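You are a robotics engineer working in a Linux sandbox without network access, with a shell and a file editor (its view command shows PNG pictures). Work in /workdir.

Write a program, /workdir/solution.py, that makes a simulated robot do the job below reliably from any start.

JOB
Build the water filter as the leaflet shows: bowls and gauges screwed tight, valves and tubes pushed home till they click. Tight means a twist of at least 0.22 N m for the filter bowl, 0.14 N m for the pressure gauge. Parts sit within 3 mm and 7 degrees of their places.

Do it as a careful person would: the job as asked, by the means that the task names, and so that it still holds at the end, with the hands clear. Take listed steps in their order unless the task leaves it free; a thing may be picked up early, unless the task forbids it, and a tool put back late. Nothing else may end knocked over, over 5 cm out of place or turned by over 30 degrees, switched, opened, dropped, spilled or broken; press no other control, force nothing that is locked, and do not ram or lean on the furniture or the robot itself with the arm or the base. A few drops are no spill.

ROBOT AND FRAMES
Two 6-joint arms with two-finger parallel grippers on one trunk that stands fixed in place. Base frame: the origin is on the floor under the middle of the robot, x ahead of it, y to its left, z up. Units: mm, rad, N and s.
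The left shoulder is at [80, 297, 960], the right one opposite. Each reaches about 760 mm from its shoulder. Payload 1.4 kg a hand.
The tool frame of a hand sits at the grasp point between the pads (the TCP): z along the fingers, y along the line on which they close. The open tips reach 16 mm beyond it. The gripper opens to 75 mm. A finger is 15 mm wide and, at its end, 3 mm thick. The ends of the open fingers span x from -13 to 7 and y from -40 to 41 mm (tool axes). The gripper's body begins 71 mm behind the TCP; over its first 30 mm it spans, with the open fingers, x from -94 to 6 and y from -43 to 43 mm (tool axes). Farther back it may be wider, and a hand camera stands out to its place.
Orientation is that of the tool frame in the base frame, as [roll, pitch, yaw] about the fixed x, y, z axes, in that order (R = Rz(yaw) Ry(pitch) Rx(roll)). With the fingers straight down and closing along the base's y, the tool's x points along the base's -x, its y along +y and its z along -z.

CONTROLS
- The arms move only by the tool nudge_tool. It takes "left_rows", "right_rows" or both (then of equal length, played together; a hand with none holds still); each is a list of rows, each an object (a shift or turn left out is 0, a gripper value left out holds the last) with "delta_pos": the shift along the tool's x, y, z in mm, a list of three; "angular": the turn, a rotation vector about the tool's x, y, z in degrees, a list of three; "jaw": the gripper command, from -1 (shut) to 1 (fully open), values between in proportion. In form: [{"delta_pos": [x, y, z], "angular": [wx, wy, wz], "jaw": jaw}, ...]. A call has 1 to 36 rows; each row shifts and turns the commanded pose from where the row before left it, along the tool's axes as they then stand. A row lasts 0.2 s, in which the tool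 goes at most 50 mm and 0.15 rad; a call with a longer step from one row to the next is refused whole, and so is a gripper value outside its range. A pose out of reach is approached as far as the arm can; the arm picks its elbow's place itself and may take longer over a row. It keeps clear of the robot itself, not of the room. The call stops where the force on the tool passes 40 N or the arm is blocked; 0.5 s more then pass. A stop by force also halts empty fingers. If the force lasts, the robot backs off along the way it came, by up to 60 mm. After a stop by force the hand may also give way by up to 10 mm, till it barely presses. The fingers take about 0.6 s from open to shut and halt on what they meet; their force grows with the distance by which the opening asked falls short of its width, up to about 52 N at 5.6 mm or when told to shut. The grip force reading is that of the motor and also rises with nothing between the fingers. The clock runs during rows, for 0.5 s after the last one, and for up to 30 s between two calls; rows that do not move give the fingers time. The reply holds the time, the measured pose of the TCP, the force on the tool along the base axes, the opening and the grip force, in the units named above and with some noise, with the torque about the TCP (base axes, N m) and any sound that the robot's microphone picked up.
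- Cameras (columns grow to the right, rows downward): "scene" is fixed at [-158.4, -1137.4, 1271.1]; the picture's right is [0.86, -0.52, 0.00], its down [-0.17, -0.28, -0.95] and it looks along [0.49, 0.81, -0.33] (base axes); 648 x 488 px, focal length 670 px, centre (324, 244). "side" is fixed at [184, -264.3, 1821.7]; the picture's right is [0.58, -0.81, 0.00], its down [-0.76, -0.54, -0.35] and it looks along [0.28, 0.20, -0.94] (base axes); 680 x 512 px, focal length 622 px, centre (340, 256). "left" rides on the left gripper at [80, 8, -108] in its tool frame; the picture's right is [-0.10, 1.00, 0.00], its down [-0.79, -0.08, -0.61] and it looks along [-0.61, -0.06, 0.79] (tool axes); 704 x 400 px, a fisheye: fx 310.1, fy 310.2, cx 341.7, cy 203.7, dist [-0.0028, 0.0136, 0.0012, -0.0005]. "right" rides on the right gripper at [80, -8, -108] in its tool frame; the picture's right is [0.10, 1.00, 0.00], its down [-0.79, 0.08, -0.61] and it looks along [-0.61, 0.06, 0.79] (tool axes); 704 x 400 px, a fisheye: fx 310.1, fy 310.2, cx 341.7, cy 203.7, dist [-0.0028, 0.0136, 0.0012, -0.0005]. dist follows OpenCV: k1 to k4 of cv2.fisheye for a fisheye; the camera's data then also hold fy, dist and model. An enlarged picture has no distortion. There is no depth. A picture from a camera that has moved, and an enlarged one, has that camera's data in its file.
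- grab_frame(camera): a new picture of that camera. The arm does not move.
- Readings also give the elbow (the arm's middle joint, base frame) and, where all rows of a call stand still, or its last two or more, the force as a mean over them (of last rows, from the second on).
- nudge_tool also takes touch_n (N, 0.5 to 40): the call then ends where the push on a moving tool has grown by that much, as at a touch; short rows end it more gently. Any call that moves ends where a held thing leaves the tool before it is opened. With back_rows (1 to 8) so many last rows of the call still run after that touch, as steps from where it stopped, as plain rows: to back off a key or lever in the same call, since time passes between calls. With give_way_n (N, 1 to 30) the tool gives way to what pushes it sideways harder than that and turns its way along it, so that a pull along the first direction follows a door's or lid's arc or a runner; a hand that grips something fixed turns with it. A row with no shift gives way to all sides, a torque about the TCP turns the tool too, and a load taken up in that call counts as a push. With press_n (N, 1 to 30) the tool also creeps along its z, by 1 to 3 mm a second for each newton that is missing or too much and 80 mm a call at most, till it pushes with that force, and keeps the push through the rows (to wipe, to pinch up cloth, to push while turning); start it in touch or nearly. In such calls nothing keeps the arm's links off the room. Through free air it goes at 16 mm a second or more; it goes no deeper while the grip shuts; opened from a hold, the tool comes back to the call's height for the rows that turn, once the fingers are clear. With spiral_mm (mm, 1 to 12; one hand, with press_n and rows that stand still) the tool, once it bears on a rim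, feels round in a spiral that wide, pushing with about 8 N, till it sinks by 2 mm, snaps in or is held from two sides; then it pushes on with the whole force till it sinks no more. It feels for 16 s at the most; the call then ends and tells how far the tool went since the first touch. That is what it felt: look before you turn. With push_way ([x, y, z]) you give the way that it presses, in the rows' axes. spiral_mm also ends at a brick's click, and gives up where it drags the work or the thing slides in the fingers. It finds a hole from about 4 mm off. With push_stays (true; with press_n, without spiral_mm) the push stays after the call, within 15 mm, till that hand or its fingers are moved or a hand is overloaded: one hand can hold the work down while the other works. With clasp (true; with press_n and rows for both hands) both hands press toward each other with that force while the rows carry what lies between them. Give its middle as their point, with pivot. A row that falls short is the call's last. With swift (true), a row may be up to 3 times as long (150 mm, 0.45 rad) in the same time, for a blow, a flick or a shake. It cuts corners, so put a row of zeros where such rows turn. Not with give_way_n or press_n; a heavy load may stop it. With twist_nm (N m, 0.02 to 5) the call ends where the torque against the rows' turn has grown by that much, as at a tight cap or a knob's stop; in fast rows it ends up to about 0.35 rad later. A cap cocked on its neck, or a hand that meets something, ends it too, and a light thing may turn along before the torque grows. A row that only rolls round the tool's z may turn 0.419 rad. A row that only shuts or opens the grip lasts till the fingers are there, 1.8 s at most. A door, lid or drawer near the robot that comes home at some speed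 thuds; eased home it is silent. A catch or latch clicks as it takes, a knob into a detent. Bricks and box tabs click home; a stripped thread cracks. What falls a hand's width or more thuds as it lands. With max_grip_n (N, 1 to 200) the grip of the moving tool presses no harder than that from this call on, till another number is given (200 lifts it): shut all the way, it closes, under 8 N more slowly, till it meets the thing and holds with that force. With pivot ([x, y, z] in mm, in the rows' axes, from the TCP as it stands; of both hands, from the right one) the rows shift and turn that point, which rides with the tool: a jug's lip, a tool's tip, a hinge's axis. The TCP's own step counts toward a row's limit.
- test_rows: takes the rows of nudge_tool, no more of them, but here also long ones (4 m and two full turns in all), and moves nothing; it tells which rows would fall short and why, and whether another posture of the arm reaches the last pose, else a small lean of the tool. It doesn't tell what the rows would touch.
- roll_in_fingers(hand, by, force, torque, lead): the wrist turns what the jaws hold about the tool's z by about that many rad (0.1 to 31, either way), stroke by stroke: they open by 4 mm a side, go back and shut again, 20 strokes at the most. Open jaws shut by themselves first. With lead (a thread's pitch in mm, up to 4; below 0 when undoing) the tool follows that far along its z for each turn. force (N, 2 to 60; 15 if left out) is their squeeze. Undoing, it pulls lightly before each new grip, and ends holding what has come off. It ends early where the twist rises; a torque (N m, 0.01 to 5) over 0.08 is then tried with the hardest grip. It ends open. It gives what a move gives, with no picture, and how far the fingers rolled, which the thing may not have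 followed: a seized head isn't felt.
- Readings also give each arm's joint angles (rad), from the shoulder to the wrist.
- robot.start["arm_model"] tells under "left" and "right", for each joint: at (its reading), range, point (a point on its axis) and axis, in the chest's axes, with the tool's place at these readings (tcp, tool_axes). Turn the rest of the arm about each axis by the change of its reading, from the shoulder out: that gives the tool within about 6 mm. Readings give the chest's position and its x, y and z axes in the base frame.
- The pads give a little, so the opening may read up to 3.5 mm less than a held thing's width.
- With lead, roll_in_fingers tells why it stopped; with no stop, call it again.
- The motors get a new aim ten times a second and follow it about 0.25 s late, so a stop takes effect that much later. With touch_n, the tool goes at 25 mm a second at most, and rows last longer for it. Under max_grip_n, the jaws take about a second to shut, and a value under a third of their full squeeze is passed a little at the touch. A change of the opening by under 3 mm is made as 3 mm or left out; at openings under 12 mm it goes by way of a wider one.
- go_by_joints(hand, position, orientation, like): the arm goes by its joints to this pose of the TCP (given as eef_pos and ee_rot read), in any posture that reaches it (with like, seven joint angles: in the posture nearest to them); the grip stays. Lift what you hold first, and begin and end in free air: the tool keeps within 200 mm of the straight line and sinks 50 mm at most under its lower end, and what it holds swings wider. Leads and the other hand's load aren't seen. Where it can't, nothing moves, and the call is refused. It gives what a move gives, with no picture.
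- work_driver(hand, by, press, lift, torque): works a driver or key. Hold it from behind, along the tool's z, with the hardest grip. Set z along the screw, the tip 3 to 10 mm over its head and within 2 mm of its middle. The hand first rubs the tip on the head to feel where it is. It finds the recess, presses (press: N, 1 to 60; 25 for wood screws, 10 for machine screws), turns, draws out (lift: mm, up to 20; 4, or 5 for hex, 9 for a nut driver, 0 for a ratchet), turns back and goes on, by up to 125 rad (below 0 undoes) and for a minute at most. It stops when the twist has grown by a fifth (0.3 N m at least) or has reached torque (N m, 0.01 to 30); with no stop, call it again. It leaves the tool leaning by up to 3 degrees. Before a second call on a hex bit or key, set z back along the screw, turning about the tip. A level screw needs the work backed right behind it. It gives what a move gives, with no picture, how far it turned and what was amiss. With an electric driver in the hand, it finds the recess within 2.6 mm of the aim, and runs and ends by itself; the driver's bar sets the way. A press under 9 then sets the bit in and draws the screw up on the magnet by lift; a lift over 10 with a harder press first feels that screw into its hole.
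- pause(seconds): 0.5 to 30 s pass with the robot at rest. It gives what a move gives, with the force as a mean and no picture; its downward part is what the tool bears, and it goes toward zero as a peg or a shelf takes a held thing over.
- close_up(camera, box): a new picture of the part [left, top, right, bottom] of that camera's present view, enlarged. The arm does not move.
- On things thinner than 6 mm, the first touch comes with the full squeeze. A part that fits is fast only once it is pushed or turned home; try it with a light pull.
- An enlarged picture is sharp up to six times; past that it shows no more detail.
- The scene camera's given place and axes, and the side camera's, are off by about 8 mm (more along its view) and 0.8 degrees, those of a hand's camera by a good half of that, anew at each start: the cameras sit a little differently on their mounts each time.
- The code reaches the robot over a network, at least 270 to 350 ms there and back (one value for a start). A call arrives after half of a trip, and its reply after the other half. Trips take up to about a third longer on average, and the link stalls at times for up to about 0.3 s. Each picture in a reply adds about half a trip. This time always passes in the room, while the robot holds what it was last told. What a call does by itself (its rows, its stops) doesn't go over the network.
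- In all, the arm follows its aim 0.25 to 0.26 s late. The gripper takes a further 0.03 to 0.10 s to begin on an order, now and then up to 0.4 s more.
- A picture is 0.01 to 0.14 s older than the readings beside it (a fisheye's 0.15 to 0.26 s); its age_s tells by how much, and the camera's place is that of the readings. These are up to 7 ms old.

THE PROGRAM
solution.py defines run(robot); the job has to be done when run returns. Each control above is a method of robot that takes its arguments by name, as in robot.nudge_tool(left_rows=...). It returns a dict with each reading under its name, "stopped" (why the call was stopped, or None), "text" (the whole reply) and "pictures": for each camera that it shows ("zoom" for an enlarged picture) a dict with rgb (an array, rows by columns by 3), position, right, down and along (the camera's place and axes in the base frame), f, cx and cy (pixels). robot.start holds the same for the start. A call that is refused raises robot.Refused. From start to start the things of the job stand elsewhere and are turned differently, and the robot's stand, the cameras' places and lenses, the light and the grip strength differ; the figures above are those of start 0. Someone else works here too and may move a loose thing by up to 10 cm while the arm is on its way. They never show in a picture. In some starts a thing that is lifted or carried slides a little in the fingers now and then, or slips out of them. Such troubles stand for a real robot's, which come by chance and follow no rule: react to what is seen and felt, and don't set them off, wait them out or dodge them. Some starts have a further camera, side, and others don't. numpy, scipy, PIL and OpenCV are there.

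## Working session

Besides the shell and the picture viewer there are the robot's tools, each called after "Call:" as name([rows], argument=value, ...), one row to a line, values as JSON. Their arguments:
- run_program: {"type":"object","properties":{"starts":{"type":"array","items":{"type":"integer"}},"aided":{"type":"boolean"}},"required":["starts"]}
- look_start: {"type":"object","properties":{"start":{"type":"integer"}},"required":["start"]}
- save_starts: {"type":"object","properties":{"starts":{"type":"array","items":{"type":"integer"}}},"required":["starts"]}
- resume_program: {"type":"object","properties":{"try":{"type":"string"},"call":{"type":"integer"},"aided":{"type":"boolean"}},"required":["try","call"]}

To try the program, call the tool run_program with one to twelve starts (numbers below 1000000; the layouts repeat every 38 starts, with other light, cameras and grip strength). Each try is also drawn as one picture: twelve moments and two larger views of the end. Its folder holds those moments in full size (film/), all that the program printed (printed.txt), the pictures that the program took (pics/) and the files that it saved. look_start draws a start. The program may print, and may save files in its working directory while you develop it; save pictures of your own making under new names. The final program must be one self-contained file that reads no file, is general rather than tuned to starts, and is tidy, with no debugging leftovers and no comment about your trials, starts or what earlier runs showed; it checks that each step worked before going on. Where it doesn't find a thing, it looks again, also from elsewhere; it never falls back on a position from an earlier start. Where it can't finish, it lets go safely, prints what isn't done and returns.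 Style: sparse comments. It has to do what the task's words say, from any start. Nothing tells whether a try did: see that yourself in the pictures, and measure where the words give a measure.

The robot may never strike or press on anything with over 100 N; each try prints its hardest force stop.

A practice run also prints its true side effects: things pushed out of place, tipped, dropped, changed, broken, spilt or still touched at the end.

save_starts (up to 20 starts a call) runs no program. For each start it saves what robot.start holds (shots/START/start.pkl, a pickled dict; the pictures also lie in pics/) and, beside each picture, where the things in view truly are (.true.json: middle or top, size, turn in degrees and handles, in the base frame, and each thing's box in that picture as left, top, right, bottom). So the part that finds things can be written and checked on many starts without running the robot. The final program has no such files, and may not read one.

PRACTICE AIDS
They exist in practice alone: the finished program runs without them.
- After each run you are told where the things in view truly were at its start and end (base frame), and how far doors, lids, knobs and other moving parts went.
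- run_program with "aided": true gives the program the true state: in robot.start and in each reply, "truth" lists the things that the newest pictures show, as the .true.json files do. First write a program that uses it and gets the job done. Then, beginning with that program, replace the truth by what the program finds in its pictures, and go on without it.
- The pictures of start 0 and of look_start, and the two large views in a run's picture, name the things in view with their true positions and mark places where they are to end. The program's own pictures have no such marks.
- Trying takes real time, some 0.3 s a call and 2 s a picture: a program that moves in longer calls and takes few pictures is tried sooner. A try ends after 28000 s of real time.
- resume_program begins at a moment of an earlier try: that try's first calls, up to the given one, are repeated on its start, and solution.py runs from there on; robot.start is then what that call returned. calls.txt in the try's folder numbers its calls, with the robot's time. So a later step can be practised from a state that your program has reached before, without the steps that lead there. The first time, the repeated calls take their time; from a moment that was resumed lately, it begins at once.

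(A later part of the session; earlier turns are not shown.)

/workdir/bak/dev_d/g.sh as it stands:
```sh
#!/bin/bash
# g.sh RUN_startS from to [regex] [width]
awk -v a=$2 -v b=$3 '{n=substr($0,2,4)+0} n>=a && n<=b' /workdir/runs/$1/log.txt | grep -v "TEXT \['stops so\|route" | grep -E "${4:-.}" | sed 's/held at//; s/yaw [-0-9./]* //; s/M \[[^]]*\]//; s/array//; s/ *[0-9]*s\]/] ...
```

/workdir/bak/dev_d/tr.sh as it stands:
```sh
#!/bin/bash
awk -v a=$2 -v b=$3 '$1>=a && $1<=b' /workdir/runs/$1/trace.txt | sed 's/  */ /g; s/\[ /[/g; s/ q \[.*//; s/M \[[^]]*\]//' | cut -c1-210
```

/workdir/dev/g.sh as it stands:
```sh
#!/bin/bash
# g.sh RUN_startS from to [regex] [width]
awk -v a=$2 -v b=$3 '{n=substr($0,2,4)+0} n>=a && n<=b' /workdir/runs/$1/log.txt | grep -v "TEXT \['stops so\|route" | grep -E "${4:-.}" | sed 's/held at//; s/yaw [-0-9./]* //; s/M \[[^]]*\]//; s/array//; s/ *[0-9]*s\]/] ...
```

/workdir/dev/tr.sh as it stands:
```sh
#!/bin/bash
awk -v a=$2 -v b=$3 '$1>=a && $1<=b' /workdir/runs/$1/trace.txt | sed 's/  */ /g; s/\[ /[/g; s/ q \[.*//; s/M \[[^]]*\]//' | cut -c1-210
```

Call:
run_program(starts=[76,77,78,79,80,81,44,83,46,85], aided=true)

```text
start 76: the program ran to its end; ended at 3510 s after 1628 calls; force stops 0; side effects: none; picture: runs/055_start76/film.png
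truly, at the start (base frame, mm): bowl gasket middle [415.0, 73.0, 755.0], turned -90.0 degrees; sediment cartridge middle [530.0, 405.0, 782.0], turned 81.0 degrees; bowl gasket middle [415.0, -15.0, 755.0], turned -90.0 degrees; carbon cartridge middle [364.0, 328.0, 782.0], turned 160.0 degrees; bowl gasket middle [415.0, -103.0, 755.0], turned -90.0 degrees; polishing cartridge middle [474.0, 238.0, 782.0], turned -152.0 degrees; filter bowl middle [761.0, -331.0, 767.0], turned 51.0 degrees; filter bowl middle [372.0, -457.0, 767.0], turned 25.0 degrees; filter bowl middle [429.0, -338.0, 767.0], turned -175.0 degrees; pressure gauge middle [401.0, 182.0, 757.0], turned 7.0 degrees; inlet valve middle [576.0, 281.0, 751.0], turned -152.0 degrees; inlet tube middle [492.0, -380.0, 781.0], turned -90.0 degrees; pressure gauge middle [632.0, 356.0, 757.0], turned 103.0 degrees; outlet valve middle [481.0, -471.0, 751.0], turned 135.0 degrees; outlet tube middle [548.0, -380.0, 781.0], turned -90.0 degrees
truly, at the end (base frame, mm): bowl gasket middle [573.0, 65.0, 773.0], turned 29.0 degrees; sediment cartridge middle [573.0, 65.0, 832.0], turned 50.0 degrees; bowl gasket middle [574.0, -15.0, 773.0], turned -138.0 degrees; carbon cartridge middle [573.0, -15.0, 832.0], turned 55.0 degrees; bowl gasket middle [573.0, -95.0, 773.0], turned -150.0 degrees; polishing cartridge middle [573.0, -96.0, 832.0], turned 178.0 degrees; filter bowl middle [573.0, -95.0, 840.0], turned 137.0 degrees; filter bowl middle [573.0, -15.0, 839.0], turned 177.0 degrees; filter bowl middle [573.0, 65.0, 840.0], turned 124.0 degrees; pressure gauge middle [594.0, 133.0, 787.0], turned -98.0 degrees; inlet valve middle [528.0, 133.0, 798.0], turned -90.0 degrees; inlet tube middle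 [532.0, 133.0, 842.0], turned -43.0 degrees; pressure gauge middle [594.0, -163.0, 787.0], turned 118.0 degrees; outlet valve middle [528.0, -163.0, 798.0], turned -90.0 degrees; outlet tube middle [532.0, -163.0, 842.0], turned -82.0 degrees
Trying again: the gasket slipped out of the fingers.
Trying again: the gasket does not go in.
Trying again: the gasket is not in its seat.
Trying again: the bowl is not as it was.
Trying again: the gauge is not in its seat.
Trying again: the gauge is not in its seat.
Trying again: the inlet valve is not as it was.
Trying again: the outlet tube does not go in.
The water filter is built.

start 77: the program ran to its end; ended at 3116 s after 1371 calls; force stops 0; side effects: none; picture: runs/055_start77/film.png
truly, at the start (base frame, mm): bowl gasket middle [415.0, 173.0, 755.0], turned -90.0 degrees; sediment cartridge middle [430.0, 405.0, 782.0], turned 173.0 degrees; bowl gasket middle [415.0, 85.0, 755.0], turned -90.0 degrees; carbon cartridge middle [368.0, 260.0, 782.0], turned -136.0 degrees; bowl gasket middle [415.0, -3.0, 755.0], turned -90.0 degrees; polishing cartridge middle [519.0, 492.0, 782.0], turned -70.0 degrees; filter bowl middle [368.0, -351.0, 767.0], turned 0.0 degrees; filter bowl middle [441.0, -165.0, 767.0], turned -39.0 degrees; filter bowl middle [691.0, -197.0, 767.0], turned 144.0 degrees; pressure gauge middle [446.0, 270.0, 757.0], turned 8.0 degrees; inlet valve middle [371.0, 490.0, 751.0], turned -59.0 degrees; inlet tube middle [492.0, -280.0, 781.0], turned -90.0 degrees; pressure gauge middle [567.0, 399.0, 757.0], turned 127.0 degrees; outlet valve middle [489.0, -42.0, 751.0], turned -2.0 degrees; outlet tube middle [548.0, -280.0, 781.0], turned -90.0 degrees
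truly, at the end (base frame, mm): bowl gasket middle [573.0, 165.0, 773.0], turned -2.0 degrees; sediment cartridge middle [573.0, 164.0, 832.0], turned 157.0 degrees; bowl gasket middle [573.0, 85.0, 773.0], turned -1.0 degrees; carbon cartridge middle [573.0, 84.0, 832.0], turned -170.0 degrees; bowl gasket middle [573.0, 5.0, 773.0], turned -30.0 degrees; polishing cartridge middle [573.0, 5.0, 832.0], turned -69.0 degrees; filter bowl middle [573.0, 165.0, 840.0], turned -167.0 degrees; filter bowl middle [573.0, 85.0, 839.0], turned 167.0 degrees; filter bowl middle [573.0, 5.0, 839.0], turned 43.0 degrees; pressure gauge middle [594.0, 233.0, 787.0], turned -66.0 degrees; inlet valve middle [528.0, 233.0, 798.0], turned -90.0 degrees; inlet tube middle [532.0, 233.0, 842.0], turned -29.0 degrees; pressure gauge middle [594.0, -63.0, 787.0], turned 158.0 degrees; outlet valve middle [528.0, -63.0, 798.0], turned -91.0 degrees; outlet tube middle [532.0, -63.0, 842.0], turned -77.0 degrees
Trying again: the bowl does not go in.
The water filter is built.

start 78: the program ran to its end; ended at 2763 s after 1164 calls; force stops 0; side effects: none; picture: runs/055_start78/film.png
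truly, at the start (base frame, mm): bowl gasket middle [365.0, 123.0, 755.0], turned -90.0 degrees; sediment cartridge middle [658.0, 301.0, 782.0], turned 30.0 degrees; bowl gasket middle [365.0, 35.0, 755.0], turned -90.0 degrees; carbon cartridge middle [500.0, 386.0, 782.0], turned -176.0 degrees; bowl gasket middle [365.0, -53.0, 755.0], turned -90.0 degrees; polishing cartridge middle [377.0, 223.0, 782.0], turned -150.0 degrees; filter bowl middle [351.0, -217.0, 767.0], turned 61.0 degrees; filter bowl middle [393.0, -431.0, 767.0], turned -105.0 degrees; filter bowl middle [632.0, -299.0, 767.0], turned -82.0 degrees; pressure gauge middle [578.0, 433.0, 757.0], turned 112.0 degrees; inlet valve middle [316.0, 227.0, 751.0], turned -9.0 degrees; inlet tube middle [442.0, -330.0, 781.0], turned -90.0 degrees; pressure gauge middle [550.0, 298.0, 757.0], turned 110.0 degrees; outlet valve middle [328.0, -411.0, 751.0], turned 19.0 degrees; outlet tube middle [498.0, -330.0, 781.0], turned -90.0 degrees
truly, at the end (base frame, mm): bowl gasket middle [523.0, 115.0, 773.0], turned -121.0 degrees; sediment cartridge middle [523.0, 114.0, 832.0], turned 30.0 degrees; bowl gasket middle [523.0, 35.0, 773.0], turned -46.0 degrees; carbon cartridge middle [523.0, 34.0, 832.0], turned -176.0 degrees; bowl gasket middle [523.0, -45.0, 773.0], turned -151.0 degrees; polishing cartridge middle [523.0, -45.0, 832.0], turned 165.0 degrees; filter bowl middle [523.0, 115.0, 839.0], turned 102.0 degrees; filter bowl middle [523.0, -45.0, 839.0], turned 163.0 degrees; filter bowl middle [523.0, 35.0, 839.0], turned 139.0 degrees; pressure gauge middle [544.0, 183.0, 787.0], turned 22.0 degrees; inlet valve middle [478.0, 183.0, 798.0], turned -90.0 degrees; inlet tube middle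 [482.0, 183.0, 842.0], turned -75.0 degrees; pressure gauge middle [544.0, -113.0, 787.0], turned -175.0 degrees; outlet valve middle [478.0, -113.0, 798.0], turned -90.0 degrees; outlet tube middle [482.0, -113.0, 842.0], turned -90.0 degrees
Trying again: the gauge has slid in the fingers.
The water filter is built.

start 79: the program ran to its end; ended at 1506 s after 681 calls; force stops 0; side effects: none; picture: runs/055_start79/film.png
truly, at the start (base frame, mm): bowl gasket middle [365.0, 73.0, 755.0], turned -90.0 degrees; sediment cartridge middle [477.0, 387.0, 782.0], turned -14.0 degrees; bowl gasket middle [365.0, -15.0, 755.0], turned -90.0 degrees; carbon cartridge middle [409.0, 202.0, 782.0], turned -73.0 degrees; bowl gasket middle [365.0, -103.0, 755.0], turned -90.0 degrees; polishing cartridge middle [301.0, 312.0, 782.0], turned 3.0 degrees; filter bowl middle [361.0, -469.0, 767.0], turned 143.0 degrees; filter bowl middle [324.0, -341.0, 767.0], turned -166.0 degrees; filter bowl middle [539.0, -248.0, 767.0], turned 163.0 degrees; pressure gauge middle [551.0, 189.0, 757.0], turned -168.0 degrees; inlet valve middle [327.0, 213.0, 751.0], turned -163.0 degrees; inlet tube middle [442.0, -380.0, 781.0], turned -90.0 degrees; pressure gauge middle [356.0, 412.0, 757.0], turned 0.0 degrees; outlet valve middle [370.0, -205.0, 751.0], turned -128.0 degrees; outlet tube middle [498.0, -380.0, 781.0], turned -90.0 degrees; leaflet middle [704.0, -15.0, 873.0], turned -90.0 degrees
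truly, at the end (base frame, mm): bowl gasket middle [523.0, 65.0, 773.0], turned -43.0 degrees; sediment cartridge middle [523.0, 65.0, 832.0], turned -14.0 degrees; bowl gasket middle [523.0, -15.0, 773.0], turned -149.0 degrees; carbon cartridge middle [524.0, -15.0, 832.0], turned -103.0 degrees; bowl gasket middle [523.0, -95.0, 773.0], turned 101.0 degrees; polishing cartridge middle [524.0, -95.0, 832.0], turned -64.0 degrees; filter bowl middle [523.0, -15.0, 839.0], turned -169.0 degrees; filter bowl middle [783.0, -447.0, 767.0], turned -4.0 degrees; filter bowl middle [523.0, -95.0, 840.0], turned -109.0 degrees; pressure gauge middle [551.0, 189.0, 757.0], turned -168.0 degrees; inlet valve middle [327.0, 213.0, 751.0], turned -163.0 degrees; inlet tube middle [442.0, -380.0, 781.0], turned -90.0 degrees; pressure gauge middle [356.0, 412.0, 757.0], turned 0.0 degrees; outlet valve middle [375.0, -199.0, 752.0], turned -135.0 degrees; outlet tube middle [498.0, -380.0, 781.0], turned -90.0 degrees; leaflet middle [704.0, -15.0, 873.0], turned -90.0 degrees
Trying again: the part could not be lined up.
Trying again: the bowl is not as it was.
Trying again: the bowl slipped out of the fingers.
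Trying again: no bowl can be taken.

start 80: the program ran to its end; ended at 1045 s after 448 calls; force stops 0; side effects: none; picture: runs/055_start80/film.png
truly, at the start (base frame, mm): bowl gasket middle [365.0, -27.0, 755.0], turned -90.0 degrees; sediment cartridge middle [496.0, 327.0, 782.0], turned -36.0 degrees; bowl gasket middle [365.0, -115.0, 755.0], turned -90.0 degrees; carbon cartridge middle [438.0, 226.0, 782.0], turned 125.0 degrees; bowl gasket middle [365.0, -203.0, 755.0], turned -90.0 degrees; polishing cartridge middle [572.0, 187.0, 782.0], turned -152.0 degrees; filter bowl middle [303.0, -347.0, 767.0], turned 29.0 degrees; filter bowl middle [706.0, -436.0, 767.0], turned -85.0 degrees; filter bowl middle [547.0, -388.0, 767.0], turned 15.0 degrees; pressure gauge middle [479.0, 121.0, 757.0], turned 8.0 degrees; inlet valve middle [354.0, 76.0, 751.0], turned -114.0 degrees; inlet tube middle [442.0, -480.0, 781.0], turned -90.0 degrees; pressure gauge middle [307.0, 192.0, 757.0], turned -63.0 degrees; outlet valve middle [431.0, -313.0, 751.0], turned 22.0 degrees; outlet tube middle [498.0, -480.0, 781.0], turned -90.0 degrees
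truly, at the end (base frame, mm): bowl gasket middle [523.0, -35.0, 773.0], turned -164.0 degrees; sediment cartridge middle [496.0, 327.0, 782.0], turned -36.0 degrees; bowl gasket middle [519.0, -122.0, 786.0], turned -90.0 degrees; carbon cartridge middle [438.0, 226.0, 782.0], turned 125.0 degrees; bowl gasket middle [520.0, -127.0, 791.0], turned -59.0 degrees; polishing cartridge middle [572.0, 187.0, 782.0], turned -152.0 degrees; filter bowl middle [303.0, -347.0, 767.0], turned 29.0 degrees; filter bowl middle [706.0, -436.0, 767.0], turned -85.0 degrees; filter bowl middle [547.0, -388.0, 767.0], turned 15.0 degrees; pressure gauge middle [479.0, 121.0, 757.0], turned 8.0 degrees; inlet valve middle [354.0, 76.0, 751.0], turned -114.0 degrees; inlet tube middle [442.0, -480.0, 781.0], turned -90.0 degrees; pressure gauge middle [307.0, 192.0, 757.0], turned -63.0 degrees; outlet valve middle [431.0, -313.0, 751.0], turned 22.0 degrees; outlet tube middle [498.0, -480.0, 781.0], turned -90.0 degrees; leaflet middle [704.0, -115.0, 873.0], turned -90.0 degrees
Trying again: the gasket is not in its seat.
Trying again: the gasket slipped out of the fingers.
Trying again: the hand is held back.
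Trying again: no gasket can be taken.

start 81: the program ran to its end; ended at 2140 s after 913 calls; force stops 0; side effects: none; picture: runs/055_start81/film.png
truly, at the start (base frame, mm): bowl gasket middle [415.0, 123.0, 755.0], turned -90.0 degrees; sediment cartridge middle [544.0, 292.0, 782.0], turned -32.0 degrees; bowl gasket middle [415.0, 35.0, 755.0], turned -90.0 degrees; carbon cartridge middle [439.0, 212.0, 782.0], turned -110.0 degrees; bowl gasket middle [415.0, -53.0, 755.0], turned -90.0 degrees; polishing cartridge middle [445.0, 320.0, 782.0], turned 108.0 degrees; filter bowl middle [394.0, -354.0, 767.0], turned 74.0 degrees; filter bowl middle [559.0, -236.0, 767.0], turned 102.0 degrees; filter bowl middle [488.0, -391.0, 767.0], turned -26.0 degrees; pressure gauge middle [552.0, 487.0, 757.0], turned 52.0 degrees; inlet valve middle [462.0, 392.0, 751.0], turned -118.0 degrees; inlet tube middle [492.0, -330.0, 781.0], turned -90.0 degrees; pressure gauge middle [634.0, 335.0, 757.0], turned -124.0 degrees; outlet valve middle [646.0, -396.0, 751.0], turned 30.0 degrees; outlet tube middle [548.0, -330.0, 781.0], turned -90.0 degrees
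truly, at the end (base frame, mm): bowl gasket middle [572.0, 115.0, 773.0], turned -27.0 degrees; sediment cartridge middle [573.0, 115.0, 832.0], turned -32.0 degrees; bowl gasket middle [574.0, 35.0, 773.0], turned -31.0 degrees; carbon cartridge middle [572.0, 34.0, 832.0], turned -112.0 degrees; bowl gasket middle [573.0, -45.0, 773.0], turned -152.0 degrees; polishing cartridge middle [573.0, -44.0, 832.0], turned 95.0 degrees; filter bowl middle [573.0, 35.0, 839.0], turned -152.0 degrees; filter bowl middle [573.0, 115.0, 839.0], turned -167.0 degrees; filter bowl middle [573.0, -45.0, 839.0], turned 147.0 degrees; pressure gauge middle [668.0, 443.0, 757.0], turned -135.0 degrees; inlet valve middle [462.0, 392.0, 751.0], turned -118.0 degrees; inlet tube middle [492.0, -330.0, 781.0], turned -90.0 degrees; pressure gauge middle [594.0, 183.0, 787.0], turned 161.0 degrees; outlet valve middle [646.0, -396.0, 751.0], turned 30.0 degrees; outlet tube middle [548.0, -330.0, 781.0], turned -90.0 degrees; leaflet middle [754.0, 35.0, 873.0], turned -90.0 degrees
Trying again: the hand is held back.
Trying again: the gasket is not as it was.
Trying again: the gauge slipped out of the fingers.
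Trying again: no gauge can be taken.

start 44: the program ran to its end; ended at 2970 s after 1333 calls; force stops 0; side effects: none; picture: runs/055_start44/film.png
truly, at the start (base frame, mm): bowl gasket middle [415.0, -27.0, 755.0], turned -90.0 degrees; sediment cartridge middle [694.0, 180.0, 782.0], turned -81.0 degrees; bowl gasket middle [415.0, -115.0, 755.0], turned -90.0 degrees; carbon cartridge middle [599.0, 138.0, 782.0], turned 45.0 degrees; bowl gasket middle [415.0, -203.0, 755.0], turned -90.0 degrees; polishing cartridge middle [481.0, -16.0, 782.0], turned 107.0 degrees; filter bowl middle [444.0, -387.0, 767.0], turned 50.0 degrees; filter bowl middle [692.0, -404.0, 767.0], turned -93.0 degrees; filter bowl middle [338.0, -291.0, 767.0], turned 67.0 degrees; pressure gauge middle [490.0, 104.0, 757.0], turned 116.0 degrees; inlet valve middle [537.0, 208.0, 751.0], turned -48.0 degrees; inlet tube middle [492.0, -480.0, 781.0], turned -90.0 degrees; pressure gauge middle [414.0, 172.0, 757.0], turned -76.0 degrees; outlet valve middle [414.0, -526.0, 751.0], turned -138.0 degrees; outlet tube middle [548.0, -480.0, 781.0], turned -90.0 degrees
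truly, at the end (base frame, mm): bowl gasket middle [572.0, -34.0, 773.0], turned -67.0 degrees; sediment cartridge middle [572.0, -35.0, 832.0], turned -140.0 degrees; bowl gasket middle [573.0, -115.0, 773.0], turned -151.0 degrees; carbon cartridge middle [573.0, -116.0, 832.0], turned 105.0 degrees; bowl gasket middle [573.0, -195.0, 773.0], turned -166.0 degrees; polishing cartridge middle [573.0, -195.0, 832.0], turned 106.0 degrees; filter bowl middle [573.0, -115.0, 840.0], turned -173.0 degrees; filter bowl middle [573.0, -195.0, 839.0], turned 133.0 degrees; filter bowl middle [573.0, -35.0, 840.0], turned -167.0 degrees; pressure gauge middle [594.0, 33.0, 787.0], turned 41.0 degrees; inlet valve middle [528.0, 33.0, 798.0], turned -90.0 degrees; inlet tube middle [532.0, 33.0, 842.0], turned -75.0 degrees; pressure gauge middle [594.0, -263.0, 787.0], turned -16.0 degrees; outlet valve middle [528.0, -263.0, 798.0], turned -90.0 degrees; outlet tube middle [532.0, -263.0, 842.0], turned -92.0 degrees
Trying again: the gasket slipped out of the fingers.
Trying again: the gasket slipped out of the fingers.
Trying again: the gasket slipped out of the fingers.
Trying again: the gasket slipped out of the fingers.
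Trying again: the hand is held back.
Trying again: the gauge is not in its seat.
The water filter is built.

start 83: the program ran to its end; ended at 3102 s after 1363 calls; force stops 0; side effects: none; picture: runs/055_start83/film.png
truly, at the start (base frame, mm): bowl gasket middle [415.0, -27.0, 755.0], turned -90.0 degrees; sediment cartridge middle [410.0, 288.0, 782.0], turned 60.0 degrees; bowl gasket middle [415.0, -115.0, 755.0], turned -90.0 degrees; carbon cartridge middle [524.0, 335.0, 782.0], turned -158.0 degrees; bowl gasket middle [415.0, -203.0, 755.0], turned -90.0 degrees; polishing cartridge middle [490.0, 143.0, 782.0], turned -36.0 degrees; filter bowl middle [552.0, -557.0, 767.0], turned 136.0 degrees; filter bowl middle [733.0, -458.0, 767.0], turned -7.0 degrees; filter bowl middle [409.0, -325.0, 767.0], turned -119.0 degrees; pressure gauge middle [664.0, 250.0, 757.0], turned 129.0 degrees; inlet valve middle [424.0, 55.0, 751.0], turned -126.0 degrees; inlet tube middle [492.0, -480.0, 781.0], turned -90.0 degrees; pressure gauge middle [323.0, 221.0, 757.0], turned -59.0 degrees; outlet valve middle [394.0, -509.0, 751.0], turned -26.0 degrees; outlet tube middle [548.0, -480.0, 781.0], turned -90.0 degrees
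truly, at the end (base frame, mm): bowl gasket middle [573.0, -35.0, 773.0], turned -150.0 degrees; sediment cartridge middle [572.0, -36.0, 832.0], turned -15.0 degrees; bowl gasket middle [572.0, -116.0, 773.0], turned -89.0 degrees; carbon cartridge middle [573.0, -115.0, 832.0], turned -177.0 degrees; bowl gasket middle [573.0, -195.0, 773.0], turned -120.0 degrees; polishing cartridge middle [574.0, -195.0, 832.0], turned -68.0 degrees; filter bowl middle [573.0, -195.0, 839.0], turned -86.0 degrees; filter bowl middle [573.0, -115.0, 839.0], turned 108.0 degrees; filter bowl middle [573.0, -35.0, 839.0], turned -169.0 degrees; pressure gauge middle [594.0, 33.0, 787.0], turned 54.0 degrees; inlet valve middle [528.0, 33.0, 798.0], turned -90.0 degrees; inlet tube middle [532.0, 33.0, 842.0], turned -77.0 degrees; pressure gauge middle [594.0, -263.0, 787.0], turned -42.0 degrees; outlet valve middle [528.0, -263.0, 798.0], turned -90.0 degrees; outlet tube middle [532.0, -263.0, 842.0], turned -94.0 degrees
Trying again: the gasket does not go in.
Trying again: the gasket is not as it was.
Trying again: the gasket slipped out of the fingers.
Trying again: the hand was stopped while turning the bowl.
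Trying again: the gauge is not as it was.
The water filter is built.

start 46: the program ran to its end; ended at 2968 s after 1296 calls; force stops 0; side effects: none; picture: runs/055_start46/film.png
truly, at the start (base frame, mm): bowl gasket middle [415.0, -27.0, 755.0], turned -90.0 degrees; sediment cartridge middle [749.0, 152.0, 782.0], turned -134.0 degrees; bowl gasket middle [415.0, -115.0, 755.0], turned -90.0 degrees; carbon cartridge middle [486.0, -98.0, 782.0], turned 34.0 degrees; bowl gasket middle [415.0, -203.0, 755.0], turned -90.0 degrees; polishing cartridge middle [403.0, 251.0, 782.0], turned -63.0 degrees; filter bowl middle [376.0, -311.0, 767.0], turned 5.0 degrees; filter bowl middle [500.0, -366.0, 767.0], turned 68.0 degrees; filter bowl middle [647.0, -377.0, 767.0], turned -10.0 degrees; pressure gauge middle [451.0, 47.0, 757.0], turned 174.0 degrees; inlet valve middle [326.0, 223.0, 751.0], turned 114.0 degrees; inlet tube middle [492.0, -480.0, 781.0], turned -90.0 degrees; pressure gauge middle [544.0, 333.0, 757.0], turned 116.0 degrees; outlet valve middle [379.0, -486.0, 751.0], turned 87.0 degrees; outlet tube middle [548.0, -480.0, 781.0], turned -90.0 degrees; leaflet middle [754.0, -115.0, 873.0], turned -90.0 degrees
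truly, at the end (base frame, mm): bowl gasket middle [573.0, -36.0, 773.0], turned -178.0 degrees; sediment cartridge middle [573.0, -35.0, 832.0], turned -120.0 degrees; bowl gasket middle [573.0, -115.0, 773.0], turned -152.0 degrees; carbon cartridge middle [574.0, -115.0, 832.0], turned 34.0 degrees; bowl gasket middle [572.0, -195.0, 773.0], turned 180.0 degrees; polishing cartridge middle [573.0, -195.0, 832.0], turned -108.0 degrees; filter bowl middle [573.0, -115.0, 840.0], turned -174.0 degrees; filter bowl middle [573.0, -35.0, 839.0], turned -168.0 degrees; filter bowl middle [573.0, -195.0, 839.0], turned 143.0 degrees; pressure gauge middle [594.0, 33.0, 787.0], turned 98.0 degrees; inlet valve middle [528.0, 33.0, 798.0], turned -90.0 degrees; inlet tube middle [532.0, 33.0, 842.0], turned -77.0 degrees; pressure gauge middle [594.0, -263.0, 787.0], turned -109.0 degrees; outlet valve middle [528.0, -263.0, 798.0], turned -90.0 degrees; outlet tube middle [532.0, -263.0, 842.0], turned -62.0 degrees
The water filter is built.

start 85: the program ran to its end; ended at 2891 s after 1255 calls; force stops 0; side effects: none; picture: runs/055_start85/film.png
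truly, at the start (base frame, mm): bowl gasket middle [415.0, 123.0, 755.0], turned -90.0 degrees; sediment cartridge middle [547.0, 271.0, 782.0], turned 92.0 degrees; bowl gasket middle [415.0, 35.0, 755.0], turned -90.0 degrees; carbon cartridge middle [418.0, 222.0, 782.0], turned 2.0 degrees; bowl gasket middle [415.0, -53.0, 755.0], turned -90.0 degrees; polishing cartridge middle [664.0, 442.0, 782.0], turned -134.0 degrees; filter bowl middle [550.0, -217.0, 767.0], turned -24.0 degrees; filter bowl middle [688.0, -281.0, 767.0], turned 64.0 degrees; filter bowl middle [399.0, -422.0, 767.0], turned -133.0 degrees; pressure gauge middle [584.0, 375.0, 757.0], turned 19.0 degrees; inlet valve middle [710.0, 326.0, 751.0], turned -92.0 degrees; inlet tube middle [492.0, -330.0, 781.0], turned -90.0 degrees; pressure gauge middle [449.0, 359.0, 757.0], turned 1.0 degrees; outlet valve middle [484.0, -42.0, 751.0], turned -173.0 degrees; outlet tube middle [548.0, -330.0, 781.0], turned -90.0 degrees
truly, at the end (base frame, mm): bowl gasket middle [573.0, 115.0, 773.0], turned -7.0 degrees; sediment cartridge middle [573.0, 115.0, 832.0], turned 92.0 degrees; bowl gasket middle [573.0, 35.0, 773.0], turned -30.0 degrees; carbon cartridge middle [572.0, 35.0, 832.0], turned 2.0 degrees; bowl gasket middle [573.0, -45.0, 773.0], turned -151.0 degrees; polishing cartridge middle [573.0, -46.0, 832.0], turned -150.0 degrees; filter bowl middle [573.0, 115.0, 839.0], turned 155.0 degrees; filter bowl middle [573.0, 35.0, 839.0], turned -155.0 degrees; filter bowl middle [573.0, -45.0, 839.0], turned 176.0 degrees; pressure gauge middle [594.0, 183.0, 787.0], turned -86.0 degrees; inlet valve middle [528.0, 183.0, 798.0], turned -90.0 degrees; inlet tube middle [532.0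, 183.0, 842.0], turned -75.0 degrees; pressure gauge middle [594.0, -113.0, 787.0], turned 61.0 degrees; outlet valve middle [528.0, -113.0, 798.0], turned -90.0 degrees; outlet tube middle [532.0, -113.0, 842.0], turned -74.0 degrees
Trying again: the outlet valve is not as it was.
The water filter is built.
```

```bash
cd /workdir; for s in 76 77 78 79 80 81 44 83 46 85; do echo "$s: $(grep -h 'TROUBLE' runs/055_start$s/log.txt | sed -E 's/^\[ *([0-9]+) +[0-9]+s\] TROUBLE Trouble the/\1/' | tr '\n' ';')"; echo "    entered: $(grep -h entered runs/055_start$s/log.txt | awk '{printf "%s ", $(NF-1)}')"; done; dev/g.sh 055_start80 60 330 'see_held|lower|entered|plan|check|TROUBLE|peck|grip|STOP' 135 | head -70
```

```text
76: 76 gasket slipped out of the fingers;191 gasket does not go in;234 gasket is not in its seat;494 bowl is not as it was;1324 gauge is not in its seat;1351 gauge is not in its seat;1383 inlet valve is not as it was;1585 outlet tube does not go in;
    entered: 9 9 10 27 7 6 7 8 9 9 6 22 7 6 7 7 
77: 304 bowl does not go in;
    entered: 9 9 35 6 6 6 18 11 9 6 7 7 6 6 8 
78: 596 gauge has slid in the fingers;
    entered: 9 8 8 5 7 7 7 9 10 7 6 7 7 8 8 
79: 271 part could not be lined up;287 bowl is not as it was;515 bowl slipped out of the fingers;[ 679  1389s] TROUBLE Trouble no bowl can be taken;[ 681  1393s] TROUBLE Abort ;
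    entered: 8 8 9 5 8 6 9 10 
80: 127 gasket is not in its seat;143 gasket slipped out of the fingers;288 hand is held back;[ 364   735s] TROUBLE Trouble no gasket can be taken;[ 448   885s] TROUBLE Abort ;
    entered: 8 8 
81: 124 hand is held back;134 gasket is not as it was;890 gauge slipped out of the fingers;[ 911  1825s] TROUBLE Trouble no gauge can be taken;[ 913  1829s] TROUBLE Abort ;
    entered: 10 7 9 6 6 7 11 8 39 23 
44: 80 gasket slipped out of the fingers;154 gasket slipped out of the fingers;180 gasket slipped out of the fingers;204 gasket slipped out of the fingers;587 hand is held back;1150 gauge is not in its seat;
    entered: 9 8 9 6 6 8 9 19 9 6 8 6 6 8 6 
83: 174 gasket does not go in;183 gasket is not as it was;235 gasket slipped out of the fingers;745 hand was stopped while turning the bowl;981 gauge is not as it was;
    entered: 9 8 10 6 8 6 9 11 8 7 7 6 6 14 6 
46: 
    entered: 10 8 8 14 6 7 9 8 9 8 6 6 6 23 7 
85: 1163 outlet valve is not as it was;
    entered: 9 9 20 6 6 7 9 9 11 6 10 6 6 6 8 
[ 70] plan gasket at [-150. 87. 15.] c4.2 right h3 t20 90 seat 2.0s
[ 81] grip F [0.9 1. 1.8] gap 32.3 grip 5.0
[ 87] grip F [1.3 0.9 0.5] gap 55.0 grip 22.9
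[ 88] see_held 0.9863013698630136 [ 9.9 79.9 57. ] lean [-0.2 0.4] err [ 0.9 -0.1 -1. ] tilt 0.4/1
[ 89] peck [-0.2 -0.9 1.3 -0.4 -0.1 0.1] el 1.06 F [ 0. -0.4 2.6] gap 55.0 grip 22.9
[ 91] see_held 0.968421052631579 [ 8.2 79.7 37.6] lean [-0.3 0.1] err [ 0.2 0.7 -1.4] tilt 0.3/0
[ 91] entered gasket 8 calls
[ 92] lower to 7.0 got [-0.1 -0.1 8.1] F [-2.8 -1.8 -2. ] gap 55.0 grip 23.1
[ 96] check gasket True [0. 0. 0. 0. 0. 0.] TRUE [ 8. 80. 33.] tilt 0 want [ 8.5 80. 33. ]
[ 96] plan gasket at [-150. 1. 15.] c3.6 right h3 t0 90 seat 2.0s
[ 106] grip F [0.1 0.3 3. ] gap 34.2 grip 4.1
[ 112] grip F [-4.4 -1.3 -0.3] gap 55.0 grip 23.0
[ 113] see_held 0.9932432432432432 [ 9.7 1.4 54.9] lean [-0. -0.9] err [-0.3 0.3 -1.1] tilt 0.9/1
[ 114] peck [ 0.2 -1.6 4.1 0.1 0.1 0.2] el 1.03 F [-0.4 0.1 6.5] gap 55.0 grip 22.4
[ 116] see_held 1.0 [ 8.7 -0.7 45.5] lean [ 2.4 -3.5] err [-0.2 0.1 -1.5] tilt 4.2/3
[ 116] entered gasket 8 calls
[ 117] lower to 7.0 got [ 0.1 -0.9 12.3] F [-2. 0.4 8.6] gap 55.0 grip 23.4
[ 127] check gasket False [ 0.2 0.4 10.2 15.3 9.9 -0. ] TRUE [ 8. -1. 45.] tilt 18 want [ 8.5 0. 33. ]
[ 127] TROUBLE Trouble the gasket is not in its seat
[ 129] plan gasket at [ 9. -0. 43.] c5.6 right h3 t25 308 seat 1.6s
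[ 140] grip F [-9.5 -2.2 0.4] gap 55.0 grip 5.5
[ 142] grip F [7. 3. 3.3] gap 54.7 grip 22.6
[ 143] STOP nudge_tool stopped in row 11 (right hand): the held thing left the tool
[ 143] TROUBLE Trouble the gasket slipped out of the fingers
[ 217] plan gasket at [-151. -88. 15.] c3.5 right h3 t0 90 seat 0.9s
[ 228] grip F [-0.9 -1. 2.2] gap 33.0 grip 5.3
[ 234] grip F [-6. -4.2 -0.1] gap 55.0 grip 23.2
[ 236] see_held 0.8819444444444444 [10.2 4.3 55.5] lean [-0.1 -2. ] err [ 0.2 0.2 -1.6] tilt 2.0/1
[ 238] see_held 0.75 [ 8.2 -0.7 55.5] lean [ 0.5 -0.3] err [ 0.2 0.3 -1.5] tilt 0.6/0
[ 239] peck [ 0.2 -2.6 9.1 -0.5 -0.5 -0.6] el 1.04 F [ 0.1 3.1 20.4] gap 55.0 grip 24.1
[ 240] peck [ 0.5 -0.9 9.9 -0.6 -0.7 -0.4] el 1.04 F [ 1. 3. 19.5] gap 55.0 grip 24.3
[ 241] peck [ 1.1 -1.6 9.8 -0.7 -1. -0.2] el 1.05 F [ 0.5 3.9 19.8] gap 55.0 grip 24.2
[ 242] peck [-0.5 0.1 10.9 -0.6 -0.3 -0.5] el 1.02 F [ 1.2 3.9 19.8] gap 55.0 grip 24.2
[ 243] peck [ 0.5 -1.9 9.5 -1. -0.7 -0.3] el 1.05 F [ 0.2 3.9 20.4] gap 55.0 grip 23.7
[ 244] peck [-1.4 -0.8 10.2 -0.7 -0.5 -0.3] el 1.03 F [ 0.7 2.6 18.1] gap 55.0 grip 24.3
[ 245] peck [-0.1 0. 9.1 -0.4 -0.7 -0.4] el 1.05 F [ 0.4 3.2 21.1] gap 55.0 grip 24.1
[ 246] peck [-0.5 -1.6 10.8 -0.8 -0.3 -0.3] el 1.02 F [ 0.4 2.7 20.5] gap 55.0 grip 24.5
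[ 248] see_held 0.8163265306122449 [ 7.8 2. 55.6] lean [ 0.4 -3.1] err [ 0.8 -0.1 -1.4] tilt 3.2/3
[ 251] grip F [-5.8 -1.2 9.1] gap 55.0 grip 24.3
[ 253] see_held 0.8064516129032258 [ 7.7 1.7 55.4] lean [-0.2 -0.5] err [ 0.7 -0.3 -1.6] tilt 0.5/2
[ 254] peck [-1.7 -0.2 10.5 -0.5 -0.3 0. ] el 1.00 F [-6.3 4.7 25.6] gap 55.0 grip 24.4
[ 255] peck [-1. -0.3 11.4 -1. -0.5 -0.1] el 0.99 F [-4.5 3.4 24.2] gap 55.0 grip 24.2
[ 256] peck [-0.4 -3.9 9.8 -1.7 -0.6 0. ] el 1.00 F [-1. 4.5 23.1] gap 55.0 grip 24.0
[ 257] peck [-1.8 -0.5 10.5 -0.7 0. 0.1] el 0.99 F [-3.7 4.9 24.3] gap 55.0 grip 24.0
[ 258] peck [ 1.6 -2.9 10.1 -2. -0.9 0.7] el 1.01 F [-1.3 4.6 23.9] gap 55.0 grip 23.8
[ 259] peck [-1.2 -3.4 10.4 -1.8 -0.2 0.4] el 0.97 F [-6.4 1.5 23.4] gap 55.0 grip 24.5
[ 260] peck [ 2. -1.3 10.3 -1.4 -0.9 0.7] el 1.01 F [-5.3 1.2 22.3] gap 55.0 grip 24.5
[ 261] peck [ 0.8 -6.1 10.2 -2.7 -0.7 0.9] el 0.98 F [-0.1 3.6 22.6] gap 55.0 grip 24.2
[ 263] see_held 0.83125 [10.3 -2.3 54.4] lean [ 4.6 -4.7] err [ 0.5 0.4 -1.6] tilt 6.6/6
[ 266] grip F [-0.1 4. 15.1] gap 55.0 grip 24.2
[ 268] see_held 0.8109756097560976 [10. -3. 54.1] lean [ 3.4 -5.2] err [ 0.2 -0.3 -1.9] tilt 6.3/6
[ 270] see_held 0.7402597402597403 [ 9.6 -2.9 55.2] lean [ 1. -0.9] err [ 0.7 0. -0.8] tilt 1.4/6
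[ 271] peck [ 1.5 -4.9 11.8 -3.1 -1.7 -0.1] el 1.04 F [-4.9 4. 19.8] gap 55.0 grip 23.8
[ 272] peck [ 2.1 -5.2 11.1 -2.7 -1.8 -0.2] el 1.05 F [-7. 0.2 19.2] gap 55.0 grip 23.6
[ 273] peck [ 3.6 -5.5 11.1 -2.6 -1.7 -0. ] el 1.05 F [-2.4 1.5 18.3] gap 55.0 grip 23.5
[ 274] peck [ 1.9 -5. 10.6 -2.7 -1.5 -0.2] el 1.03 F [-3.4 2.3 19.3] gap 55.0 grip 23.8
[ 275] peck [ 4.4 -5.4 10.3 -2.6 -2. -0.1] el 1.06 F [-5.3 -0.5 17.7] gap 55.0 grip 23.6
[ 276] peck [ 3.9 -3.6 10.2 -2. -1.9 -0.1] el 1.03 F [-1.5 3. 17.2] gap 55.0 grip 23.1
[ 277] peck [ 4.6 -1.4 9.8 -1.6 -2.1 -0. ] el 1.05 F [-3.3 3.8 19. ] gap 55.0 grip 23.9
[ 278] peck [ 5.3 -3.8 9.8 -2.1 -2.1 0.2] el 1.05 F [-0.7 1.2 17.1] gap 55.0 grip 23.5
[ 280] see_held 0.5087719298245614 [13.1 -0.5 54.5] lean [-4.6 6.2] err [-0.1 0.9 -0.5] tilt 7.8/15
[ 283] grip F [ 0.7 4.5 11.6] gap 55.0 grip 24.1
[ 285] see_held 0.5833333333333334 [13.1 -1.3 54.7] lean [-0.6 -1.1] err [ 0.1 0.7 -0.3] tilt 1.3/18
[ 288] TROUBLE Trouble the hand is held back
```

```bash
cd /workdir; dev/g.sh 055_start80 127 170 . 170 | head -24; dev/tr.sh 055_start80 136 145 | cut -c1-190; python3 dev/show.py 055_start80 3 0.6 116 127 135 150r 153 160
```

```text
[ 127] check gasket False [ 0.2 0.4 10.2 15.3 9.9 -0. ] TRUE [ 8. -1. 45.] tilt 18 want [ 8.5 0. 33. ]
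[ 127] TROUBLE Trouble the gasket is not in its seat
[ 129] plan gasket at [ 9. -0. 43.] c5.6 right h3 t25 308 seat 1.6s
[ 131] see gasket True (([ 9.6, -0.5, 43.1]), 'err [ 1.6 0.5 -1.9] tilt 18.2/18')
[ 134] see gasket True (([ 8.6, -1.4, 43.5]), 'err [ 0.6 -0.4 -1.5] tilt 18.0/18')
[ 136] see gasket True (([ 8.4, -1.4, 43.7]), 'err [ 0.4 -0.4 -1.3] tilt 18.1/18')
[ 140] grip F [-9.5 -2.2 0.4] gap 55.0 grip 5.5
[ 142] grip F [7. 3. 3.3] gap 54.7 grip 22.6
[ 143] STOP nudge_tool stopped in row 11 (right hand): the held thing left the tool
[ 143] TROUBLE Trouble the gasket slipped out of the fingers
137 r follow<line<settle 7 at [7.2 1.1 69. ] moved [3.1 -2.4 -31.8 0. -0.2 -0.1] short [0.4 -0.7 -2.7 -0.4 0. 1. ] F [-1.5 -0.3 2.4]  gap 69.1 grip 0.1 room 13.8
138 r follow<line<settle 5 at [7.9 -0. 54.3] moved [0.7 -1.1 -14.6 -0. 0. 0.6] short [0.8 -1. -2.3 -0.4 0. 0.4] F [-1.2 0.6 1.7]  gap 69.1 grip 0.0 room 6.4
139 r grip<take<place 1 at [8.4 -0.7 52.9] moved [0.5 -0.6 -1.5 -0.2 0.2 0.2] short [0.7 -0.2 -0.5 -0.1 -0.4 0.3] F [-9. -2.3 0.2]  gap 55.0 grip 5.6 room 5.3
140 r grip<take<place 2 at [8.4 -0.7 52.9] moved [0. 0. 0. 0. 0. 0.] short [-1.1 -1.1 -0.5 -0.3 0.2 0.2] F [-9.5 -2.2 0.4]  gap 55.0 grip 5.5 room 5.3
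141 r grip<poise<enter 1 at [7.9 -0.8 51.8] moved [-0.5 -0.1 -1. 0. -0.1 0.1] short [-1. -1.4 -0.7 -0.4 0.4 0.1] F [7.2 2.5 3.1]  gap 54.7 grip 22.5 room 4.3
142 r grip<poise<enter 2 at [7.9 -0.8 51.7] moved [0. 0. -0.1 0. -0. 0. ] short [0.7 -0.6 -1.2 -0.2 -0.1 0.1] F [7. 3. 3.3]  gap 54.7 grip 22.6 room 4.2
143 r follow<line<settle 11 at [-1.7 -49.5 60.2] moved [-9.6 -48.6 8.4 -8.3 -6.3 -7.5] short [11.4 -27.1 6.5 -7.5 -3.2 -0.7] F [1.1 2.3 0.5]  gap 13.8 grip 0.3 room 0.5
144 l relax<back_off<withdraw 2 at [-286.9 586. 371.5] moved [0.3 0.3 0.1 -0. 0. -0. ] short [-0.8 -0.2 0.2 0.1 -0.1 0.1] F [-1.4 -0.8 -1.6]  gap 74.9 grip 0.1 room 25.0
145 r relax<back_off<withdraw 2 at [4. -46.7 61.2] moved [5.7 2.8 1. 0.8 -1.2 -0. ] short [-5.6 -3. -0.8 -0.9 1.2 -0. ] F [1.1 2. -1. ]  gap 13.8 grip 0.2 room 1.1
```

View /tmp/m.png

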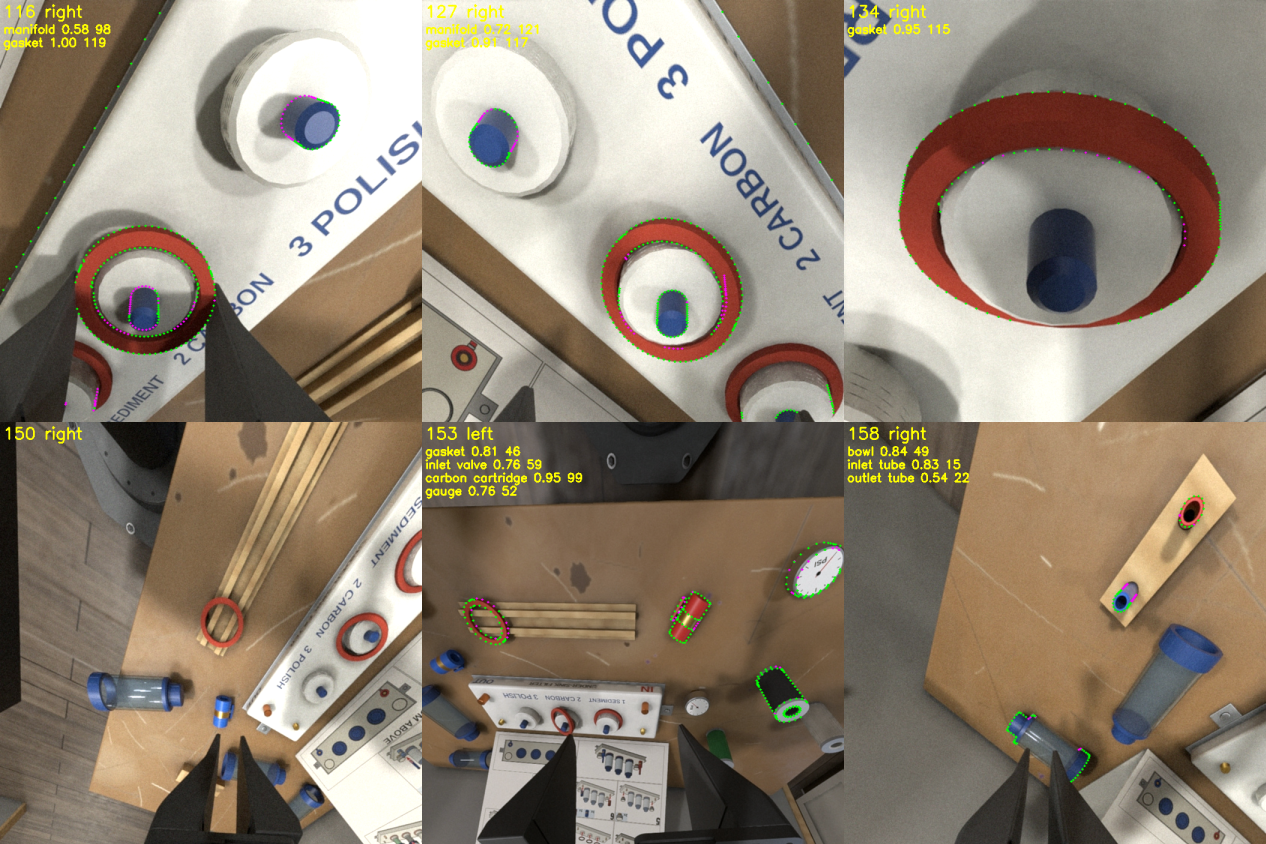

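```bash
cd /workdir; P='see_held|lower|entered|plan|check|TROUBLE|peck|grip|STOP|NUDGED'; dev/g.sh 055_start76 60 240 "$P" 125 | sed 's/gap 5[45].*//' | head -75
```

```text
[ 61] plan gasket at [-150. 89. 15.] c4.4 left h3 t25 270 seat 2.4s
[ 75] grip F [ 3.4 -0.3 1.9] gap 32.2 grip 5.8
[ 76] STOP nudge_tool stopped in row 7 (left hand): the held thing left the tool
[ 76] TROUBLE Trouble the gasket slipped out of the fingers
[ 81] plan gasket at [-150. -1. 15.] c5.7 right h3 t25 75 seat 2.7s
[ 92] grip F [-3.9 -3.8 2.1] gap 34.8 grip 6.2
[ 98] grip F [-5.2 -3.5 -0.3] 
[ 99] see_held 0.9925373134328358 [ 8.5 -0.2 51.1] lean [-1. -0.9] err [ 0.5 -0.2 -0.9] tilt 1.3/1
[ 100] see_held 0.9925373134328358 [ 8.5 -0.2 51.2] lean [-0.9 -1. ] err [ 0.5 -0.3 -0.8] tilt 1.3/1
[ 101] peck [-0. 0.2 1.5 0.3 0.4 -0. ] el 0.70 F [0.9 0.9 2. ] 
[ 103] see_held 0.9428571428571428 [ 9. 0.3 44.5] lean [ 0.1 -0.3] err [1. 0.3 0.5] tilt 0.4/0
[ 103] entered gasket 9 calls
[ 104] lower to 7.0 got [ 0. -0.4 4.3] F [1.9 1.9 0.2] 
[ 108] check gasket True [0. 0. 0. 0. 0. 0.] TRUE [ 9. 0. 33.] tilt 0 want [ 8.5 0. 33. ]
[ 108] plan gasket at [-149. -89. 15.] c4.3 right h3 t20 90 seat 0.9s
[ 119] grip F [-0.2 0.3 0. ] gap 33.2 grip 4.5
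[ 125] grip F [-3.5 -0.2 0.1] 
[ 127] see_held 0.9794520547945206 [ 10. -80.2 55.1] lean [-0.7 0.2] err [ 1. -0.2 -0.9] tilt 0.7/1
[ 128] peck [ 0.6 -0.9 0.7 -0.6 -0. -0. ] el 0.97 F [-2. -0.4 0.7] 
[ 130] see_held 0.9433962264150944 [ 8.5 -80.6 40.9] lean [0.2 0.5] err [ 0.5 0.5 -0.1] tilt 0.6/1
[ 130] entered gasket 9 calls
[ 131] lower to 7.0 got [-0.3 0.1 7. ] F [-2.1 -2. 2. ] 
[ 135] check gasket True [0. 0. 0. 0. 0. 0.] TRUE [ 8. -80. 33.] tilt 0 want [ 8.5 -80. 33. ]
[ 135] plan gasket at [-151. 87. 15.] c4.4 left h3 t25 270 seat 1.4s
[ 146] grip F [-2.8 1.5 0.8] gap 32.5 grip 5.2
[ 152] grip F [-2.6 1.8 -0.7] 
[ 153] see_held 1.0 [ 8.9 83.4 53.8] lean [-0.8 -0.7] err [ 0.9 0.4 -1.2] tilt 1.1/1
[ 154] see_held 1.0 [ 9. 83.4 53.8] lean [-0.9 -0.7] err [ 0.9 0.4 -1.2] tilt 1.1/1
[ 155] peck [ 1.6 -0.3 5.3 -0. -0.3 -0.1] el 1.03 F [ 1.4 -1.1 6.5] 
[ 156] peck [ 1.7 -1.1 4.6 -0.2 -0.4 -0.2] el 1.04 F [ 1.7 -0.2 4.8] 
[ 158] see_held 1.0 [11.7 78.4 48. ] lean [ 2.3 -0.2] err [-0.2 0.4 -2. ] tilt 2.3/2
[ 161] grip F [ 0.9 -1.3 -1.5] 
[ 162] see_held 1.0 [10.1 79.2 50.1] lean [ 2.6 -0.4] err [ 1.3 0.2 -0.9] tilt 2.6/3
[ 163] peck [ 2.4 -0.1 7.5 -0.2 -0.6 0. ] el 1.16 F [-2.6 1.6 5.3] 
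[ 164] peck [ 1.4 -0.3 5.9 -0.1 -0.3 -0. ] el 1.15 F [ 1.1 -0.8 6.3] 
[ 165] peck [ 1.5 -0.5 6.8 -0. -0.3 0. ] el 1.12 F [1.2 0.5 6.1] 
[ 166] peck [ 2.7 -0.9 4.6 -0.3 -0.8 -0. ] el 1.19 F [-1.5 1.4 2.7] 
[ 168] see_held 0.98989898989899 [10.2 79.5 47.6] lean [ 7.7 -1.8] err [ 0.7 -0.6 -0.4] tilt 7.9/8
[ 171] grip F [ 2.1 -0.5 -3. ] 
[ 173] see_held 0.875968992248062 [ 7. 80.6 55.3] lean [ 0.6 -0.1] err [-1. -0.4 -0.7] tilt 0.6/0
[ 174] peck [ 1.6 -0.7 7.2 -0.2 -0.4 -0.1] el 1.45 F [-4.6 2. 6.2] 
[ 175] peck [ 1.6 -0.8 6.4 -0.2 -0.5 -0.2] el 1.45 F [-0.8 0.4 6.6] 
[ 176] peck [ 0.6 -1. 6.2 -0.1 -0.3 -0.2] el 1.44 F [-3.8 1.2 6.4] 
[ 177] peck [ 2. 0.2 4.7 -0.1 -0.4 -0.2] el 1.46 F [-3. 1.7 4.3] 
[ 179] see_held 0.9504950495049505 [ 9.8 79.6 45.6] lean [ 4.5 -1.2] err [ 1. -0.5 -0.4] tilt 4.7/4
[ 182] grip F [ 1.8 0.1 -3.4] 
[ 184] see_held 0.9145299145299145 [ 9.2 81.5 55. ] lean [-0.1 0.3] err [ 0.2 -0.5 -1. ] tilt 0.3/1
[ 185] peck [ 1.2 0. 7.1 -0.2 -0.3 0.1] el 1.59 F [-5.5 1.8 5.3] 
[ 186] peck [ 1.1 0. 6.2 -0.2 -0.5 0.2] el 1.59 F [-1.7 0.7 6.1] 
[ 187] peck [ 0. -1.6 5.9 -0.1 -0.3 0.2] el 1.57 F [-2.5 0.3 7.5] 
[ 188] peck [ 2.8 0.5 4.5 -0. -0.2 0.1] el 1.60 F [-3. 1.8 2.9] 
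[ 190] see_held 0.0 [10.2 78.4 48.2] lean [-0.8 0.3] err [ 0.1 -0.6 -0.8] tilt 0.8/6
[ 191] TROUBLE Trouble the gasket does not go in
[ 203] check gasket False [ 0.7 -0.8 10.7 13.8 15.4 0. ] TRUE [ 9. 79. 45.] tilt 21 want [ 8.5 80. 33. ]
[ 203] plan gasket at [10. 79. 44.] c18.5 left h3 t40 322 seat 0.4s
[ 213] grip F [-7. 3.8 0.4] 
[ 215] grip F [ 7. -2.6 3. ] 
[ 217] see_held 0.7471264367816092 [ 8.5 79.9 55.6] lean [6.6 3.5] err [-5.2 -4.9 0.6] tilt 7.5/6
[ 219] see_held 0.7894736842105263 [ 4.9 81.1 50.1] lean [ 0.8 -0.6] err [-6.1 -4.9 0.1] tilt 1.0/1
[ 220] peck [ 0.8 1. 6. 0.8 -0.7 0.5] el 1.25 F [-4.6 1. 6.5] 
[ 221] peck [-0.9 -0. 3.8 0.6 -0.2 -0.1] el 1.26 F [-9. 4.3 8.9] 
[ 223] see_held 0.0 [ 6.7 78.2 44.8] lean [-0.2 -0.7] err [-5.3 -4.8 -1.2] tilt 0.7/14
[ 223] entered gasket 10 calls
[ 224] lower to 7.0 got [-0.8 -0.2 12.9] F [-1.8 -2.6 9.2] 
[ 234] check gasket False [ 3.2 1.5 12.6 -14.1 23.7 0. ] TRUE [12. 82. 46.] tilt 28 want [ 8.5 80. 33. ]
[ 234] TROUBLE Trouble the gasket is not in its seat
```

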